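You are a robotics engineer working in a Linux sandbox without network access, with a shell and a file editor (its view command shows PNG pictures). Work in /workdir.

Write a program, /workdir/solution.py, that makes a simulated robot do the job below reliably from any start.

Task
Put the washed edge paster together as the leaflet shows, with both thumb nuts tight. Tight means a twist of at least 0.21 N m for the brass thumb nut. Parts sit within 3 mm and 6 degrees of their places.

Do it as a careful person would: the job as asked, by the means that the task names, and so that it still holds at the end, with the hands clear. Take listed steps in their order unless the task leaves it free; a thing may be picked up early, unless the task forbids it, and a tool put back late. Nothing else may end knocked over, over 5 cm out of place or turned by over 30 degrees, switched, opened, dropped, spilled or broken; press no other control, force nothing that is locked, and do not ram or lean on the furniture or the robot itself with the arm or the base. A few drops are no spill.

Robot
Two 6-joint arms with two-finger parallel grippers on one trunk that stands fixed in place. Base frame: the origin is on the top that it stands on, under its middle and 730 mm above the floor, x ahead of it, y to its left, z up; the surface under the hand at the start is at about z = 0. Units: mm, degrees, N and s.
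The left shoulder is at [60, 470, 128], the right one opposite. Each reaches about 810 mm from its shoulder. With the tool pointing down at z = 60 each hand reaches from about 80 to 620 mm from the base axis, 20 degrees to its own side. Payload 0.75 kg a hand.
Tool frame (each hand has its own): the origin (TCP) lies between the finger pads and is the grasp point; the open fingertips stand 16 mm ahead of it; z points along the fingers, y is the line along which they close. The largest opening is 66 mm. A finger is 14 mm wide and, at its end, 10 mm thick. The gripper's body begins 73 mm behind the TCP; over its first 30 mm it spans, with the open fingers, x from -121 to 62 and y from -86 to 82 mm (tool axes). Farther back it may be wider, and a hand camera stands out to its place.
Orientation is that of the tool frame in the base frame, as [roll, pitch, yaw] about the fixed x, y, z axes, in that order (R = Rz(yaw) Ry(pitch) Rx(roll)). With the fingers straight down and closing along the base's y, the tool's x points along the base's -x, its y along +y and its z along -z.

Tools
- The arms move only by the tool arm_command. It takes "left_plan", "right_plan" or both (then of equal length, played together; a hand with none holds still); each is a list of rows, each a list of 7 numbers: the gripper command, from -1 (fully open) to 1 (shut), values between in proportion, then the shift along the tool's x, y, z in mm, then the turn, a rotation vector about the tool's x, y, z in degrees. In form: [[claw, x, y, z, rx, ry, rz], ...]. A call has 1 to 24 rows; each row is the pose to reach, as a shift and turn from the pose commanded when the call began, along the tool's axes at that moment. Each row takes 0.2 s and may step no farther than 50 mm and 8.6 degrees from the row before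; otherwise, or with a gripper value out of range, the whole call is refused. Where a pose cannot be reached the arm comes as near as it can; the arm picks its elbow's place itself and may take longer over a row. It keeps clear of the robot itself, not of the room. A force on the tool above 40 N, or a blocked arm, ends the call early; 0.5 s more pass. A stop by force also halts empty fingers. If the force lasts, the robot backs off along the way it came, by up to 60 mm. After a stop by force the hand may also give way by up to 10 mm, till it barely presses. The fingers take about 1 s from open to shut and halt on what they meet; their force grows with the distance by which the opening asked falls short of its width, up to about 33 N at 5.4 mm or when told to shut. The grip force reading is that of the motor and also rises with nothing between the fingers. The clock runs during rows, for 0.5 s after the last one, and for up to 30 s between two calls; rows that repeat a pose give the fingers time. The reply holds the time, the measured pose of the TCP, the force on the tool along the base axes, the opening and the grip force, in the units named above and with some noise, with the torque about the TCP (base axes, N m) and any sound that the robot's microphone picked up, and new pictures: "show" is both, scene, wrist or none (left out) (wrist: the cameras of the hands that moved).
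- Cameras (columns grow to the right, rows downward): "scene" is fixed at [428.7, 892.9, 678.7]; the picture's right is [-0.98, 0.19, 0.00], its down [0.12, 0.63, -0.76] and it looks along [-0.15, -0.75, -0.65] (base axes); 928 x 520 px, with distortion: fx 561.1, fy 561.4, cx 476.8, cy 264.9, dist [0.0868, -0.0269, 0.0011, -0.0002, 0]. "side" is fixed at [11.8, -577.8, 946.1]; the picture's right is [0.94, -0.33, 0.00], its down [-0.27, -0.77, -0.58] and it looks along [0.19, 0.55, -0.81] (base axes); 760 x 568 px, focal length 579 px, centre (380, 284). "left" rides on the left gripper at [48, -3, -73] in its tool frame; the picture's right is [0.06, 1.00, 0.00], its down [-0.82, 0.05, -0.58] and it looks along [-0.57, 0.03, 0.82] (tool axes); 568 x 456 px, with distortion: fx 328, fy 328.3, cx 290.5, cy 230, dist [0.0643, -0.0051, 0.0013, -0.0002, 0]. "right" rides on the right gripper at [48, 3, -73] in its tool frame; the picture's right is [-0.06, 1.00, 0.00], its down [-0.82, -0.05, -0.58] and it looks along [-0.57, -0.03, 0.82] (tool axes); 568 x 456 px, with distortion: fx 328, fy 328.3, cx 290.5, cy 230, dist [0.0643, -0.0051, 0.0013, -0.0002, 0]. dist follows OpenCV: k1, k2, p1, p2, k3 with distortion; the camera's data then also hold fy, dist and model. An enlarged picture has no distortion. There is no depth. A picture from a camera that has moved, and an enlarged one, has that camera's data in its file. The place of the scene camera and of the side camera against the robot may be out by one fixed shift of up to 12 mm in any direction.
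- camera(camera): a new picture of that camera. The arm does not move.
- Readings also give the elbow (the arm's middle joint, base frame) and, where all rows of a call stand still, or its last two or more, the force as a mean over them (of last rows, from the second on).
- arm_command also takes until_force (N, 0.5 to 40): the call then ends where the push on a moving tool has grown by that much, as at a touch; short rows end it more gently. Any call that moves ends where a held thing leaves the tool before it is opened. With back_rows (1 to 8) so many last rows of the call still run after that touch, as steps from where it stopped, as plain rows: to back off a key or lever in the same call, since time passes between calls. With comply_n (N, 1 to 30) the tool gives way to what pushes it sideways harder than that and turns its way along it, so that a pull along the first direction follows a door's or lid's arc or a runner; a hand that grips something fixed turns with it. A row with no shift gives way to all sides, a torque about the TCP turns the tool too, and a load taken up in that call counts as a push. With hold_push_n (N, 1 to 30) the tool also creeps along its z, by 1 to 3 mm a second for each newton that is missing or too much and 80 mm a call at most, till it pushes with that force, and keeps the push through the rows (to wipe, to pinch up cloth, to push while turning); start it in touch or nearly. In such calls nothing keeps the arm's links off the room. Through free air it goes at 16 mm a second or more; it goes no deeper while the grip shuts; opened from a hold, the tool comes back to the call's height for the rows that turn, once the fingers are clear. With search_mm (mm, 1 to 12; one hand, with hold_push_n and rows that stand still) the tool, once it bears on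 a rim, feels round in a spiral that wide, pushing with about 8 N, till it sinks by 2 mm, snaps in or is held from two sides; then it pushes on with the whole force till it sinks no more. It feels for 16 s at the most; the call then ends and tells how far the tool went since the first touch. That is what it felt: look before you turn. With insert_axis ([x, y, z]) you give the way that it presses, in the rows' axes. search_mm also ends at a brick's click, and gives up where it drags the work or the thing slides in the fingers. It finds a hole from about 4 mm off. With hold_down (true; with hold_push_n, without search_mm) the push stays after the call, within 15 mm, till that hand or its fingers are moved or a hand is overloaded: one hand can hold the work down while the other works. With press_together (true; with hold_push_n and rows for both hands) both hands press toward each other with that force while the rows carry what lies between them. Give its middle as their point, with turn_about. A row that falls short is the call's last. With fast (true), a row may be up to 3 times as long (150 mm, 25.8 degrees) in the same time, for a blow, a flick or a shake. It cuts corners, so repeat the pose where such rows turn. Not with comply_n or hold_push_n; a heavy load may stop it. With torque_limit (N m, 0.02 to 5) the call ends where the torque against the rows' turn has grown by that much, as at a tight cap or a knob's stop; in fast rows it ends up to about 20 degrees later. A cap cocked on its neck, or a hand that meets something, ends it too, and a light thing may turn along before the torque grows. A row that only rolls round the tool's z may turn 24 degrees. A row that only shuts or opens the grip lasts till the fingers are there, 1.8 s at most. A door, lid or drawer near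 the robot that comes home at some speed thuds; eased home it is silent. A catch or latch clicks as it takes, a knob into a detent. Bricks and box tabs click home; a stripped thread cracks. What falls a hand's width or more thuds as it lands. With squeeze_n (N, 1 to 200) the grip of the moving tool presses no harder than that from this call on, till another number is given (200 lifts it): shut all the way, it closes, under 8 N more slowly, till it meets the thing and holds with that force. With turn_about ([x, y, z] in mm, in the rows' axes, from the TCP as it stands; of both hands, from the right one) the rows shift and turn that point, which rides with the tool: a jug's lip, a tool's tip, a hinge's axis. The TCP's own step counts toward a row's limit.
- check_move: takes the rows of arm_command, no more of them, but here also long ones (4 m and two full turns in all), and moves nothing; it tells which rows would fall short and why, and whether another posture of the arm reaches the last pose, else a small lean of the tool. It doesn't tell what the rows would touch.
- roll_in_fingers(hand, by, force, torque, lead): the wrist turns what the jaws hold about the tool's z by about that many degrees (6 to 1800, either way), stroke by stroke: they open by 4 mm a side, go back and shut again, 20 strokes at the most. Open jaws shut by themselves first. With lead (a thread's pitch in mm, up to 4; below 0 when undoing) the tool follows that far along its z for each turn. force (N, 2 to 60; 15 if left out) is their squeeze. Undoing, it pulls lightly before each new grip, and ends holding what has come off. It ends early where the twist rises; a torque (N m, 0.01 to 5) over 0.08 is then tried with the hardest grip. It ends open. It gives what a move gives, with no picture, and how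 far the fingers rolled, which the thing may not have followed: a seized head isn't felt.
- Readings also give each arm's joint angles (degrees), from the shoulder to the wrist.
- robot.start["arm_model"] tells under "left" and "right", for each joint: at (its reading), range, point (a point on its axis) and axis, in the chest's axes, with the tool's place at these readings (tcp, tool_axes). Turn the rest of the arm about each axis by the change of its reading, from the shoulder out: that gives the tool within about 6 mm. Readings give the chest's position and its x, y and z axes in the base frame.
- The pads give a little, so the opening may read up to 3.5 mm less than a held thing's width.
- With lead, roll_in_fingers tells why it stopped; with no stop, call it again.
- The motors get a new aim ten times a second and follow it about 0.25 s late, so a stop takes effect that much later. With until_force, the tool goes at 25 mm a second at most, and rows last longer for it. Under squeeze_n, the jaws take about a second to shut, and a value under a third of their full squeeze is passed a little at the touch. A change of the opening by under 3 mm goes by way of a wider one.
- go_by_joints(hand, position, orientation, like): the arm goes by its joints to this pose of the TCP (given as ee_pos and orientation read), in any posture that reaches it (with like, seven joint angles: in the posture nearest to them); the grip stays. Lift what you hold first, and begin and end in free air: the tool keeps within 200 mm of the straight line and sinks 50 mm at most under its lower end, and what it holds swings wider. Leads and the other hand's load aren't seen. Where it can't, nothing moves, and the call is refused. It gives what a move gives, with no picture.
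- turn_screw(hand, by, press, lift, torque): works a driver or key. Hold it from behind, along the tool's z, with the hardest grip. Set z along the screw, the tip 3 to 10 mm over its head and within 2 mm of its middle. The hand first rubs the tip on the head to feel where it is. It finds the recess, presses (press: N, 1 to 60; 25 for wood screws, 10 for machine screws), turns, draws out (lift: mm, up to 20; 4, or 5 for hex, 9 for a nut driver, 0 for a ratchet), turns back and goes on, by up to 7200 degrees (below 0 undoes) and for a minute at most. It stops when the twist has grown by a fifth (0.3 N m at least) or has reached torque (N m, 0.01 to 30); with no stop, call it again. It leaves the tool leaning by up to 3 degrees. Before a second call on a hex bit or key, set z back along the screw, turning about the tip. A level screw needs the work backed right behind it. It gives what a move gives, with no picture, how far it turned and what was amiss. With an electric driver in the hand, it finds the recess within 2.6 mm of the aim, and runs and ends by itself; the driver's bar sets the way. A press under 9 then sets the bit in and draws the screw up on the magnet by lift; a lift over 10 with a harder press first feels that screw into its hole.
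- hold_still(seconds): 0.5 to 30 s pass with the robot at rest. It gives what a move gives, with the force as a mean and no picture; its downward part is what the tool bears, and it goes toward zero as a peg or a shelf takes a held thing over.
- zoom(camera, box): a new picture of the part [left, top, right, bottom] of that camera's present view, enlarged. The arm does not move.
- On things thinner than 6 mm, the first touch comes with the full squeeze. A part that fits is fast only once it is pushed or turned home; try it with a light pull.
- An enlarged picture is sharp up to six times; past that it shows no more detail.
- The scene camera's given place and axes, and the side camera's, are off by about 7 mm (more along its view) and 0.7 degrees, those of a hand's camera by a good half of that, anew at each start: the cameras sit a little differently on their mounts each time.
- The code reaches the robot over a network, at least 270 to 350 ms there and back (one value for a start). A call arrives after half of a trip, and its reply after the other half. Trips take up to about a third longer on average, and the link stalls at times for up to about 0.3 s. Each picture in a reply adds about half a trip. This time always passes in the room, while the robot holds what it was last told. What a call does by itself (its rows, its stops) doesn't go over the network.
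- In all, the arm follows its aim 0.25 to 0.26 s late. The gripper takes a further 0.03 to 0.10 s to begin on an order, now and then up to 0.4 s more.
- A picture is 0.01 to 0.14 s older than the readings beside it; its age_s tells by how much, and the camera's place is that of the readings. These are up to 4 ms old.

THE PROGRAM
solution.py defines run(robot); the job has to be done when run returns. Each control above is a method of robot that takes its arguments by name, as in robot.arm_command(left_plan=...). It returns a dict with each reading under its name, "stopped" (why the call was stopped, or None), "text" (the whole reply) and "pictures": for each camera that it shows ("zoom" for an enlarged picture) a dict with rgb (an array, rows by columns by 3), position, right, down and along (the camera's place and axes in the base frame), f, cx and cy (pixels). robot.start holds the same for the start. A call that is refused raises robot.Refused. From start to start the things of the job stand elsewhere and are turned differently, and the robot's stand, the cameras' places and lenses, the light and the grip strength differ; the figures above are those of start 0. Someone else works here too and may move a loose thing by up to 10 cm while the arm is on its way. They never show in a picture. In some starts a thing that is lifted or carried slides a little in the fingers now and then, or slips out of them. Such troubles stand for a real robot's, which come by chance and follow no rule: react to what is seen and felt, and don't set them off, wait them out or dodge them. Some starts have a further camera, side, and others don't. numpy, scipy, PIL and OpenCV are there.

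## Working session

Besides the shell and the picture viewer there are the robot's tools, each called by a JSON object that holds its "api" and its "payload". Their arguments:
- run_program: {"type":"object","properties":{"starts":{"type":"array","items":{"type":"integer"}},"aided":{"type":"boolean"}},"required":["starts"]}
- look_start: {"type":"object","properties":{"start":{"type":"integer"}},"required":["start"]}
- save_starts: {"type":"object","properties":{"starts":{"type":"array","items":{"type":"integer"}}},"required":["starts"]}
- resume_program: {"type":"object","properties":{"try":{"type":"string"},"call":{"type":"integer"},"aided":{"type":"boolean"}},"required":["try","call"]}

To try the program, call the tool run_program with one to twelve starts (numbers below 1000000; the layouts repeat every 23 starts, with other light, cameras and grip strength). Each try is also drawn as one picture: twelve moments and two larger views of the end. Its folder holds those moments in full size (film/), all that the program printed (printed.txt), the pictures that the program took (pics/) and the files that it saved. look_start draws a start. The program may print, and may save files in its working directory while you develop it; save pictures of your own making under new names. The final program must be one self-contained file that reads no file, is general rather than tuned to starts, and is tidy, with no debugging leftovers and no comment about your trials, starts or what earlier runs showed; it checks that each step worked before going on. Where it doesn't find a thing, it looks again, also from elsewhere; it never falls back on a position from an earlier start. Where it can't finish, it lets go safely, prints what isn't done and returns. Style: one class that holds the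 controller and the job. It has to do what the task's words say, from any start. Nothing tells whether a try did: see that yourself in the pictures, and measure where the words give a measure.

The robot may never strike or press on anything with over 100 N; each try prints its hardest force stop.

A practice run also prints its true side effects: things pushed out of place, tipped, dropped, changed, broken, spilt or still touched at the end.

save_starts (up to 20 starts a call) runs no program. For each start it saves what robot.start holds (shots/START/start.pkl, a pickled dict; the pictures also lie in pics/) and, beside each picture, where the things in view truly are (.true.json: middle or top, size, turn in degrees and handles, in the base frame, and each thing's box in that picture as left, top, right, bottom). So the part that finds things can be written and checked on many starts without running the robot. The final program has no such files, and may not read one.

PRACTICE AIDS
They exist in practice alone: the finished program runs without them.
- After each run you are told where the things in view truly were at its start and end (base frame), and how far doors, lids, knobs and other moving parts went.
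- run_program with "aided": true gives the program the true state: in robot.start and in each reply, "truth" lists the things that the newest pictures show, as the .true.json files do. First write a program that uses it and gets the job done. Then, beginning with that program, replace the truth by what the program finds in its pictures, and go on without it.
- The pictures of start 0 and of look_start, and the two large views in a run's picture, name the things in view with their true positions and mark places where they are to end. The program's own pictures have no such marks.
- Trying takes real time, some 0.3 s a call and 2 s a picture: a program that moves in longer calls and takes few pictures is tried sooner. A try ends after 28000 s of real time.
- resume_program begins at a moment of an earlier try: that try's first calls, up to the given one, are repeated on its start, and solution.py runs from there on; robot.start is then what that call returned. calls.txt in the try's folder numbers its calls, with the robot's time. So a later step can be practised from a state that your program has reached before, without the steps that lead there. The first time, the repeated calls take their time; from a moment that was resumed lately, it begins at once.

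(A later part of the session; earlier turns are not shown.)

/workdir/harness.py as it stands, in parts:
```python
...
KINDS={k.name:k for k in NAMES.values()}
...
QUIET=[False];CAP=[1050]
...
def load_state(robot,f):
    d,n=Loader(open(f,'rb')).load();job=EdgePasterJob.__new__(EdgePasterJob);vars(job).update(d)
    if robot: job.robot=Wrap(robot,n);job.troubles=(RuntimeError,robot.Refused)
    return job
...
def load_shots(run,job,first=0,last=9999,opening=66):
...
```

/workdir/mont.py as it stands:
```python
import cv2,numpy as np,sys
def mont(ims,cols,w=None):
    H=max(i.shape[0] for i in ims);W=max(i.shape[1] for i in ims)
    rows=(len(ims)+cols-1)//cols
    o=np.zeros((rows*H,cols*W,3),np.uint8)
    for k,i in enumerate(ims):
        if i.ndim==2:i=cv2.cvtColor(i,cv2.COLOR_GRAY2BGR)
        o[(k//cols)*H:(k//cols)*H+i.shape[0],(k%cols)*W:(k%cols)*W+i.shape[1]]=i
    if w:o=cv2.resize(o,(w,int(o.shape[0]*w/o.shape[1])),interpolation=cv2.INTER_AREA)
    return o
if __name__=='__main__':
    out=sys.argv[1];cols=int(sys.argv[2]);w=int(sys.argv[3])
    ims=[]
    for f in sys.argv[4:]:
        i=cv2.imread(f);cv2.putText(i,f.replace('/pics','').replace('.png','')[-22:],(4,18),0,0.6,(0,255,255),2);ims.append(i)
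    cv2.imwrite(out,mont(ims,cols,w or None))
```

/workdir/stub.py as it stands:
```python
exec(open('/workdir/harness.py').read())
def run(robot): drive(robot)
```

{"api": "run_program", "payload": {"starts": [89,90,91,94,99,101,107,109], "aided": true}}

```text
start 89: the program ran to its end; ended at 855 s after 436 calls; force stops 0; side effects: wr nut on the floor; picture: runs/038_start89/film.png
truly, at the start (base frame, mm): edge paster frame middle [259.0, 20.0, 59.0], turned -172.0 degrees; white paste trough middle [442.0, -63.0, 13.0], turned -99.0 degrees; brass bearing middle [159.0, 211.0, 12.0], turned -58.0 degrees; blue bearing middle [251.0, 293.0, 17.0], turned 3.0 degrees; keeper plate middle [160.0, -241.0, 6.0], turned 85.0 degrees; brass bearing middle [214.0, 463.0, 12.0], turned -51.0 degrees; blue bearing middle [454.0, 188.0, 17.0], turned 64.0 degrees; keeper plate middle [111.0, -127.0, 6.0], turned 132.0 degrees; steel paste roller middle [286.0, -465.0, 21.0], turned 55.0 degrees; grey rubber roller middle [465.0, -293.0, 21.0], turned 2.0 degrees; red paste wiper middle [331.0, 291.0, 38.0], turned -67.0 degrees; yellow feed table middle [324.0, 409.0, 39.0], turned -10.0 degrees; brass thumb nut middle [310.0, -108.0, 9.0], turned 173.0 degrees; brass thumb nut middle [101.0, -349.0, 9.0], turned 15.0 degrees; roller cradle middle [389.0, -290.0, 18.0], turned -89.0 degrees; leaflet middle [620.0, -9.0, 133.0], turned -91.0 degrees
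truly, at the end (base frame, mm): 
The case 'thumb nut' 361 373
The case 'wiper' 391 403
The case 'thumb nut' 424 436 
real 764 cpu 91 calls 436

start 90: the program ran to its end; ended at 404 s after 175 calls; force stops 0; side effects: none; picture: runs/038_start90/film.png
truly, at the start (base frame, mm): edge paster frame middle [224.0, 8.0, 59.0], turned 106.0 degrees; white paste trough middle [267.0, 207.0, 13.0], turned -171.0 degrees; brass bearing middle [397.0, 22.0, 12.0], turned -51.0 degrees; blue bearing middle [310.0, 494.0, 17.0], turned 116.0 degrees; keeper plate middle [444.0, -106.0, 6.0], turned -129.0 degrees; brass bearing middle [364.0, 156.0, 12.0], turned 173.0 degrees; blue bearing middle [462.0, 101.0, 17.0], turned -85.0 degrees; keeper plate middle [231.0, -216.0, 6.0], turned -64.0 degrees; steel paste roller middle [310.0, -483.0, 21.0], turned 121.0 degrees; grey rubber roller middle [450.0, -168.0, 17.0], turned -78.0 degrees; red paste wiper middle [171.0, 206.0, 38.0], turned -109.0 degrees; yellow feed table middle [429.0, 265.0, 39.0], turned 9.0 degrees; brass thumb nut middle [43.0, -243.0, 9.0], turned -57.0 degrees; brass thumb nut middle [571.0, -267.0, 9.0], turned 23.0 degrees; roller cradle middle [377.0, -269.0, 18.0], turned -91.0 degrees; leaflet middle [612.0, 3.0, 133.0], turned -86.0 degrees
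truly, at the end (base frame, mm): edge paster frame middle [224.0, 8.0, 59.0], turned 106.0 degrees; white paste trough middle [215.0, 6.0, 27.0], turned 106.0 degrees; brass bearing middle [397.0, 22.0, 12.0], turned -51.0 degrees; blue bearing middle [294.0, 10.0, 30.0], turned 31.0 degrees; keeper plate middle [444.0, -106.0, 6.0], turned -129.0 degrees; brass bearing middle [384.0, -44.0, 12.0], turned 152.0 degrees; blue bearing middle [462.0, 101.0, 17.0], turned -85.0 degrees; keeper plate middle [201.0, 10.0, 40.0], turned -76.0 degrees; steel paste roller middle [310.0, -483.0, 21.0], turned 121.0 degrees; grey rubber roller middle [450.0, -168.0, 17.0], turned -78.0 degrees; red paste wiper middle [171.0, 206.0, 38.0], turned -109.0 degrees; yellow feed table middle [429.0, 265.0, 39.0], turned 9.0 degrees; brass thumb nut middle [43.0, -243.0, 9.0], turned -57.0 degrees; brass thumb nut middle [571.0, -267.0, 9.0], turned 23.0 degrees; letter a block middle [323.0, 586.0, 14.0], turned -90.0 degrees; letter e block middle [255.0, 586.0, 14.0], turned -96.0 degrees
The case 'brass bearing' 100 113
The case 'blue bearing' 130 143
The case 'keeper plate' 162 175 
real 457 cpu 70 calls 175

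start 91: the program ran to its end; ended at 403 s after 177 calls; force stops 0; side effects: none; picture: runs/038_start91/film.png
truly, at the start (base frame, mm): edge paster frame middle [294.0, 24.0, 59.0], turned -85.0 degrees; white paste trough middle [104.0, 13.0, 13.0], turned -62.0 degrees; brass bearing middle [361.0, 276.0, 12.0], turned -27.0 degrees; blue bearing middle [325.0, 367.0, 17.0], turned -69.0 degrees; keeper plate middle [438.0, 101.0, 6.0], turned 49.0 degrees; brass bearing middle [92.0, 171.0, 12.0], turned -122.0 degrees; blue bearing middle [285.0, 233.0, 17.0], turned -70.0 degrees; keeper plate middle [439.0, -109.0, 6.0], turned -145.0 degrees; steel paste roller middle [388.0, -281.0, 34.0], turned -74.0 degrees; grey rubber roller middle [204.0, -291.0, 15.0], turned 122.0 degrees; red paste wiper middle [407.0, 402.0, 38.0], turned -80.0 degrees; yellow feed table middle [543.0, 302.0, 39.0], turned -25.0 degrees; brass thumb nut middle [194.0, -343.0, 9.0], turned -2.0 degrees; brass thumb nut middle [163.0, -96.0, 9.0], turned 111.0 degrees; roller cradle middle [419.0, -261.0, 18.0], turned -74.0 degrees; leaflet middle [616.0, -10.0, 133.0], turned -89.0 degrees
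truly, at the end (base frame, mm): edge paster frame middle [294.0, 24.0, 59.0], turned -85.0 degrees; white paste trough middle [269.0, 13.0, 39.0], turned -58.0 degrees; brass bearing middle [150.0, 276.0, 12.0], turned 107.0 degrees; blue bearing middle [325.0, 367.0, 17.0], turned -69.0 degrees; keeper plate middle [438.0, 101.0, 6.0], turned 49.0 degrees; brass bearing middle [92.0, 171.0, 12.0], turned -122.0 degrees; blue bearing middle [345.0, 24.0, 33.0], turned 6.0 degrees; keeper plate middle [439.0, -109.0, 6.0], turned -145.0 degrees; steel paste roller middle [388.0, -281.0, 34.0], turned -74.0 degrees; grey rubber roller middle [204.0, -291.0, 15.0], turned 122.0 degrees; red paste wiper middle [407.0, 402.0, 38.0], turned -80.0 degrees; yellow feed table middle [543.0, 302.0, 39.0], turned -25.0 degrees; brass thumb nut middle [194.0, -343.0, 9.0], turned -2.0 degrees; brass thumb nut middle [163.0, -96.0, 9.0], turned 111.0 degrees; leaflet middle [616.0, -10.0, 133.0], turned -89.0 degrees; brown bag bundle middle [190.0, -700.0, 71.0], turned -90.0 degrees
The case 'trough' 106 118
The case 'brass bearing' 137 149
The case 'blue bearing' 165 177 
real 471 cpu 79 calls 177

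start 94: the program ran to its end; ended at 674 s after 338 calls; force stops 0; side effects: none; picture: runs/038_start94/film.png
truly, at the start (base frame, mm): edge paster frame middle [359.0, 34.0, 59.0], turned 97.0 degrees; white paste trough middle [389.0, 228.0, 13.0], turned 122.0 degrees; brass bearing middle [229.0, 332.0, 12.0], turned -159.0 degrees; blue bearing middle [408.0, 361.0, 17.0], turned -89.0 degrees; keeper plate middle [284.0, -132.0, 6.0], turned -120.0 degrees; brass bearing middle [216.0, 210.0, 12.0], turned 4.0 degrees; blue bearing middle [113.0, 30.0, 17.0], turned -51.0 degrees; keeper plate middle [100.0, -246.0, 6.0], turned -83.0 degrees; steel paste roller middle [266.0, -376.0, 21.0], turned -91.0 degrees; grey rubber roller middle [501.0, -339.0, 15.0], turned 85.0 degrees; red paste wiper middle [195.0, 9.0, 38.0], turned -50.0 degrees; yellow feed table middle [513.0, 431.0, 39.0], turned 4.0 degrees; brass thumb nut middle [274.0, -221.0, 9.0], turned -38.0 degrees; brass thumb nut middle [375.0, -390.0, 9.0], turned 141.0 degrees; roller cradle middle [395.0, -270.0, 18.0], turned -90.0 degrees; leaflet middle [614.0, -8.0, 133.0], turned -88.0 degrees
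truly, at the end (base frame, mm): edge paster frame middle [359.0, 34.0, 59.0], turned 97.0 degrees; white paste trough middle [351.0, 33.0, 27.0], turned 98.0 degrees; brass bearing middle [362.0, -45.0, 46.0], turned 97.0 degrees; blue bearing middle [342.0, 111.0, 75.0], turned 97.0 degrees; keeper plate middle [284.0, -132.0, 6.0], turned -120.0 degrees; brass bearing middle [341.0, 111.0, 46.0], turned -83.0 degrees; blue bearing middle [362.0, -44.0, 75.0], turned 97.0 degrees; keeper plate middle [279.0, 141.0, 22.0], turned -83.0 degrees; steel paste roller middle [350.0, 42.0, 52.0], turned 98.0 degrees; grey rubber roller middle [352.0, 34.0, 86.0], turned 97.0 degrees; red paste wiper middle [195.0, 9.0, 38.0], turned -50.0 degrees; yellow feed table middle [375.0, 33.0, 76.0], turned 11.0 degrees; brass thumb nut middle [274.0, -221.0, 9.0], turned -38.0 degrees; brass thumb nut middle [375.0, -390.0, 9.0], turned 141.0 degrees; leaflet middle [614.0, -8.0, 133.0], turned -88.0 degrees; brown bag bundle middle [190.0, -700.0, 71.0], turned -90.0 degrees
Trouble: the trough is not where it was.
The case 'keeper plate' 296 308
The case 'feed table' 326 338 
real 664 cpu 91 calls 338

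start 99: the program ran to its end; ended at 470 s after 220 calls; force stops 0; side effects: none; picture: runs/038_start99/film.png
truly, at the start (base frame, mm): edge paster frame middle [273.0, 30.0, 59.0], turned -84.0 degrees; white paste trough middle [323.0, 211.0, 13.0], turned -137.0 degrees; brass bearing middle [106.0, 115.0, 12.0], turned -137.0 degrees; blue bearing middle [460.0, 172.0, 17.0], turned -15.0 degrees; keeper plate middle [98.0, -148.0, 6.0], turned 147.0 degrees; brass bearing middle [432.0, 106.0, 12.0], turned -115.0 degrees; blue bearing middle [236.0, 441.0, 17.0], turned 174.0 degrees; keeper plate middle [453.0, -172.0, 6.0], turned 122.0 degrees; steel paste roller middle [515.0, -338.0, 26.0], turned -29.0 degrees; grey rubber roller middle [188.0, -289.0, 15.0], turned 51.0 degrees; red paste wiper middle [289.0, 321.0, 38.0], turned 142.0 degrees; yellow feed table middle [468.0, 333.0, 39.0], turned -123.0 degrees; brass thumb nut middle [377.0, -154.0, 9.0], turned -80.0 degrees; brass thumb nut middle [139.0, -272.0, 9.0], turned -27.0 degrees; roller cradle middle [420.0, -310.0, 18.0], turned -90.0 degrees; leaflet middle [625.0, 33.0, 133.0], turned -90.0 degrees
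truly, at the end (base frame, mm): edge paster frame middle [273.0, 30.0, 59.0], turned -84.0 degrees; white paste trough middle [281.0, 30.0, 27.0], turned 96.0 degrees; brass bearing middle [290.0, -46.0, 46.0], turned 96.0 degrees; blue bearing middle [460.0, 172.0, 17.0], turned -15.0 degrees; keeper plate middle [98.0, -148.0, 6.0], turned 147.0 degrees; brass bearing middle [273.0, 109.0, 46.0], turned -84.0 degrees; blue bearing middle [429.0, 84.0, 13.0], turned 121.0 degrees; keeper plate middle [453.0, -172.0, 6.0], turned 122.0 degrees; steel paste roller middle [358.0, 67.0, 41.0], turned -12.0 degrees; grey rubber roller middle [188.0, -289.0, 15.0], turned 51.0 degrees; red paste wiper middle [289.0, 321.0, 38.0], turned 142.0 degrees; yellow feed table middle [468.0, 333.0, 39.0], turned -123.0 degrees; brass thumb nut middle [377.0, -154.0, 9.0], turned -80.0 degrees; brass thumb nut middle [139.0, -272.0, 9.0], turned -27.0 degrees; leaflet middle [625.0, 33.0, 133.0], turned -90.0 degrees; roller cradle middle [420.0, -310.0, 18.0], turned -90.0 degrees
Trouble: the trough is not where it was.
The case 'steel roller' 166 178
The case 'blue bearing' 206 220 
real 519 cpu 83 calls 220

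start 101: the program ran to its end; ended at 812 s after 404 calls; force stops 0; side effects: none; picture: runs/038_start101/film.png
truly, at the start (base frame, mm): edge paster frame middle [322.0, -98.0, 59.0], turned -86.0 degrees; white paste trough middle [157.0, 186.0, 13.0], turned -17.0 degrees; brass bearing middle [75.0, 297.0, 12.0], turned -130.0 degrees; blue bearing middle [274.0, 64.0, 17.0], turned -168.0 degrees; keeper plate middle [173.0, -195.0, 6.0], turned 78.0 degrees; brass bearing middle [470.0, 12.0, 12.0], turned -132.0 degrees; blue bearing middle [456.0, 298.0, 17.0], turned -90.0 degrees; keeper plate middle [176.0, -279.0, 6.0], turned -1.0 degrees; steel paste roller middle [358.0, -410.0, 34.0], turned -71.0 degrees; grey rubber roller middle [471.0, -160.0, 15.0], turned -108.0 degrees; red paste wiper middle [165.0, 95.0, 38.0], turned -162.0 degrees; yellow feed table middle [379.0, 100.0, 39.0], turned -13.0 degrees; brass thumb nut middle [256.0, -555.0, 9.0], turned 66.0 degrees; brass thumb nut middle [222.0, -387.0, 9.0], turned -49.0 degrees; roller cradle middle [388.0, -389.0, 18.0], turned -71.0 degrees; leaflet middle [624.0, -100.0, 133.0], turned -90.0 degrees
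truly, at the end (base frame, mm): edge paster frame middle [322.0, -98.0, 59.0], turned -86.0 degrees; white paste trough middle [330.0, -97.0, 27.0], turned -86.0 degrees; brass bearing middle [324.0, -19.0, 46.0], turned 94.0 degrees; blue bearing middle [336.0, -175.0, 75.0], turned 94.0 degrees; keeper plate middle [218.0, -207.0, 13.0], turned -83.0 degrees; brass bearing middle [336.0, -176.0, 46.0], turned 94.0 degrees; blue bearing middle [324.0, -19.0, 75.0], turned 94.0 degrees; keeper plate middle [176.0, -279.0, 6.0], turned -1.0 degrees; steel paste roller middle [331.0, -107.0, 52.0], turned -86.0 degrees; grey rubber roller middle [330.0, -97.0, 86.0], turned -86.0 degrees; red paste wiper middle [142.0, -126.0, 15.0], turned 0.0 degrees; yellow feed table middle [379.0, 100.0, 39.0], turned -13.0 degrees; brass thumb nut middle [282.0, -238.0, 9.0], turned -59.0 degrees; brass thumb nut middle [222.0, -387.0, 9.0], turned -49.0 degrees; letter a block middle [323.0, 486.0, 14.0], turned -90.0 degrees; letter h block middle [323.0, 548.0, 14.0], turned -82.0 degrees
The case 'keeper plate' 334 346
The case 'thumb nut' 363 375
The case 'wiper' 392 404 
real 749 cpu 96 calls 404

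start 107: the program ran to its end; ended at 684 s after 343 calls; force stops 0; side effects: none; picture: runs/038_start107/film.png
truly, at the start (base frame, mm): edge paster frame middle [337.0, -14.0, 59.0], turned -111.0 degrees; white paste trough middle [294.0, 212.0, 13.0], turned -145.0 degrees; brass bearing middle [363.0, 302.0, 12.0], turned 53.0 degrees; blue bearing middle [183.0, 30.0, 17.0], turned 159.0 degrees; keeper plate middle [475.0, -352.0, 6.0], turned 137.0 degrees; brass bearing middle [426.0, 147.0, 12.0], turned -103.0 degrees; blue bearing middle [76.0, 268.0, 17.0], turned -107.0 degrees; keeper plate middle [201.0, -299.0, 6.0], turned 33.0 degrees; steel paste roller middle [316.0, -290.0, 34.0], turned -80.0 degrees; grey rubber roller middle [245.0, -264.0, 17.0], turned -111.0 degrees; red paste wiper middle [283.0, 407.0, 38.0], turned -84.0 degrees; yellow feed table middle [413.0, 414.0, 39.0], turned -90.0 degrees; brass thumb nut middle [275.0, -442.0, 9.0], turned -72.0 degrees; brass thumb nut middle [111.0, 22.0, 9.0], turned 104.0 degrees; roller cradle middle [349.0, -275.0, 18.0], turned -80.0 degrees; letter a block middle [323.0, 586.0, 14.0], turned -90.0 degrees
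truly, at the end (base frame, mm): edge paster frame middle [337.0, -14.0, 59.0], turned -111.0 degrees; white paste trough middle [344.0, -16.0, 27.0], turned -112.0 degrees; brass bearing middle [315.0, -90.0, 46.0], turned -111.0 degrees; blue bearing middle [316.0, -90.0, 75.0], turned -112.0 degrees; keeper plate middle [475.0, -352.0, 6.0], turned 137.0 degrees; brass bearing middle [372.0, 56.0, 46.0], turned -112.0 degrees; blue bearing middle [372.0, 56.0, 75.0], turned -111.0 degrees; keeper plate middle [201.0, -299.0, 6.0], turned 33.0 degrees; steel paste roller middle [340.0, -26.0, 52.0], turned -111.0 degrees; grey rubber roller middle [136.0, 33.0, 15.0], turned -65.0 degrees; red paste wiper middle [415.0, -157.0, 29.0], turned 46.0 degrees; yellow feed table middle [413.0, 414.0, 39.0], turned -90.0 degrees; brass thumb nut middle [388.0, -141.0, 16.0], turned 64.0 degrees; brass thumb nut middle [105.0, 19.0, 9.0], turned 100.0 degrees; roller cradle middle [349.0, -276.0, 18.0], turned -81.0 degrees; brown bag bundle middle [190.0, -700.0, 71.0], turned -90.0 degrees
Trouble: the trough is not where it was.
The case 'rubber roller' 260 272
The case 'thumb nut' 300 313
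The case 'wiper' 331 343 
real 673 cpu 95 calls 343

start 109: the program ran to its end; ended at 588 s after 286 calls; force stops 0; side effects: none; picture: runs/038_start109/film.png
truly, at the start (base frame, mm): edge paster frame middle [186.0, -66.0, 59.0], turned -22.0 degrees; white paste trough middle [339.0, 301.0, 13.0], turned -3.0 degrees; brass bearing middle [332.0, 115.0, 12.0], turned 67.0 degrees; blue bearing middle [398.0, 18.0, 17.0], turned 166.0 degrees; keeper plate middle [49.0, -222.0, 6.0], turned 100.0 degrees; brass bearing middle [453.0, 45.0, 12.0], turned -8.0 degrees; blue bearing middle [83.0, 109.0, 17.0], turned -79.0 degrees; keeper plate middle [206.0, -235.0, 6.0], turned 177.0 degrees; steel paste roller middle [495.0, -394.0, 26.0], turned -20.0 degrees; grey rubber roller middle [224.0, -396.0, 15.0], turned 98.0 degrees; red paste wiper middle [284.0, 193.0, 38.0], turned -1.0 degrees; yellow feed table middle [60.0, 200.0, 39.0], turned 9.0 degrees; brass thumb nut middle [367.0, -148.0, 9.0], turned -176.0 degrees; brass thumb nut middle [320.0, -222.0, 9.0], turned -87.0 degrees; roller cradle middle [395.0, -370.0, 18.0], turned -90.0 degrees; leaflet middle [605.0, -104.0, 133.0], turned -92.0 degrees
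truly, at the end (base frame, mm): edge paster frame middle [186.0, -66.0, 59.0], turned -22.0 degrees; white paste trough middle [189.0, -59.0, 27.0], turned 157.0 degrees; brass bearing middle [116.0, -29.0, 46.0], turned -22.0 degrees; blue bearing middle [398.0, 18.0, 17.0], turned 166.0 degrees; keeper plate middle [49.0, -222.0, 6.0], turned 100.0 degrees; brass bearing middle [260.0, -88.0, 46.0], turned -22.0 degrees; blue bearing middle [194.0, 70.0, 16.0], turned -11.0 degrees; keeper plate middle [207.0, -276.0, 6.0], turned 152.0 degrees; steel paste roller middle [198.0, -63.0, 52.0], turned -22.0 degrees; grey rubber roller middle [140.0, -140.0, 28.0], turned 94.0 degrees; red paste wiper middle [284.0, 193.0, 38.0], turned -1.0 degrees; yellow feed table middle [241.0, 80.0, 24.0], turned -84.0 degrees; brass thumb nut middle [367.0, -148.0, 9.0], turned -176.0 degrees; brass thumb nut middle [320.0, -222.0, 9.0], turned -87.0 degrees; roller cradle middle [395.0, -370.0, 18.0], turned -90.0 degrees; brown bag bundle middle [190.0, -800.0, 71.0], turned -90.0 degrees
The case 'blue bearing' 208 220
The case 'rubber roller' 243 256
The case 'feed table' 274 286 
real 594 cpu 85 calls 286
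```

```bash
cd /workdir; cp stub.py solution.py; cat > cases.py <<'EOF'
exec(open('/workdir/harness.py').read())
import re
QUIET[0]=True
CASES=[]
for d in sorted(glob.glob('/workdir/runs/038*')):
    for l in open(d+'/log.txt'):
        m=re.match(r"The case '(.*)' (\d+) (\d+)",l)
        if m: CASES.append((os.path.basename(d),KINDS[m.group(1)],int(m.group(2)),int(m.group(3))))
def load_case(k):
    run,kind,a,b=CASES[k];job=load_state(None,f'/workdir/runs/{run}/f/state{b}.pkl')
    return job,kind,load_shots(run,job,a,b)
EOF
export OMP_NUM_THREADS=1 OPENBLAS_NUM_THREADS=1; python3 - <<'EOF'
exec(open('/workdir/cases.py').read())
fs=[]
for k in range(len(CASES)):
    job,kind,shots=load_case(k)
    s=max(shots,key=lambda s:-s.camera[2,2]+0.0)
    im=np.ascontiguousarray(s.view.rgb[:,:,::-1]);cv2.putText(im,kind.name,(150,440),0,1,(0,0,255),2);cv2.imwrite(f'v/{k}.png',im);fs.append(f'v/{k}.png')
os.system('python3 mont.py v/a.jpg 6 2000 '+' '.join(fs))
EOF
```

```text
(no output)
```

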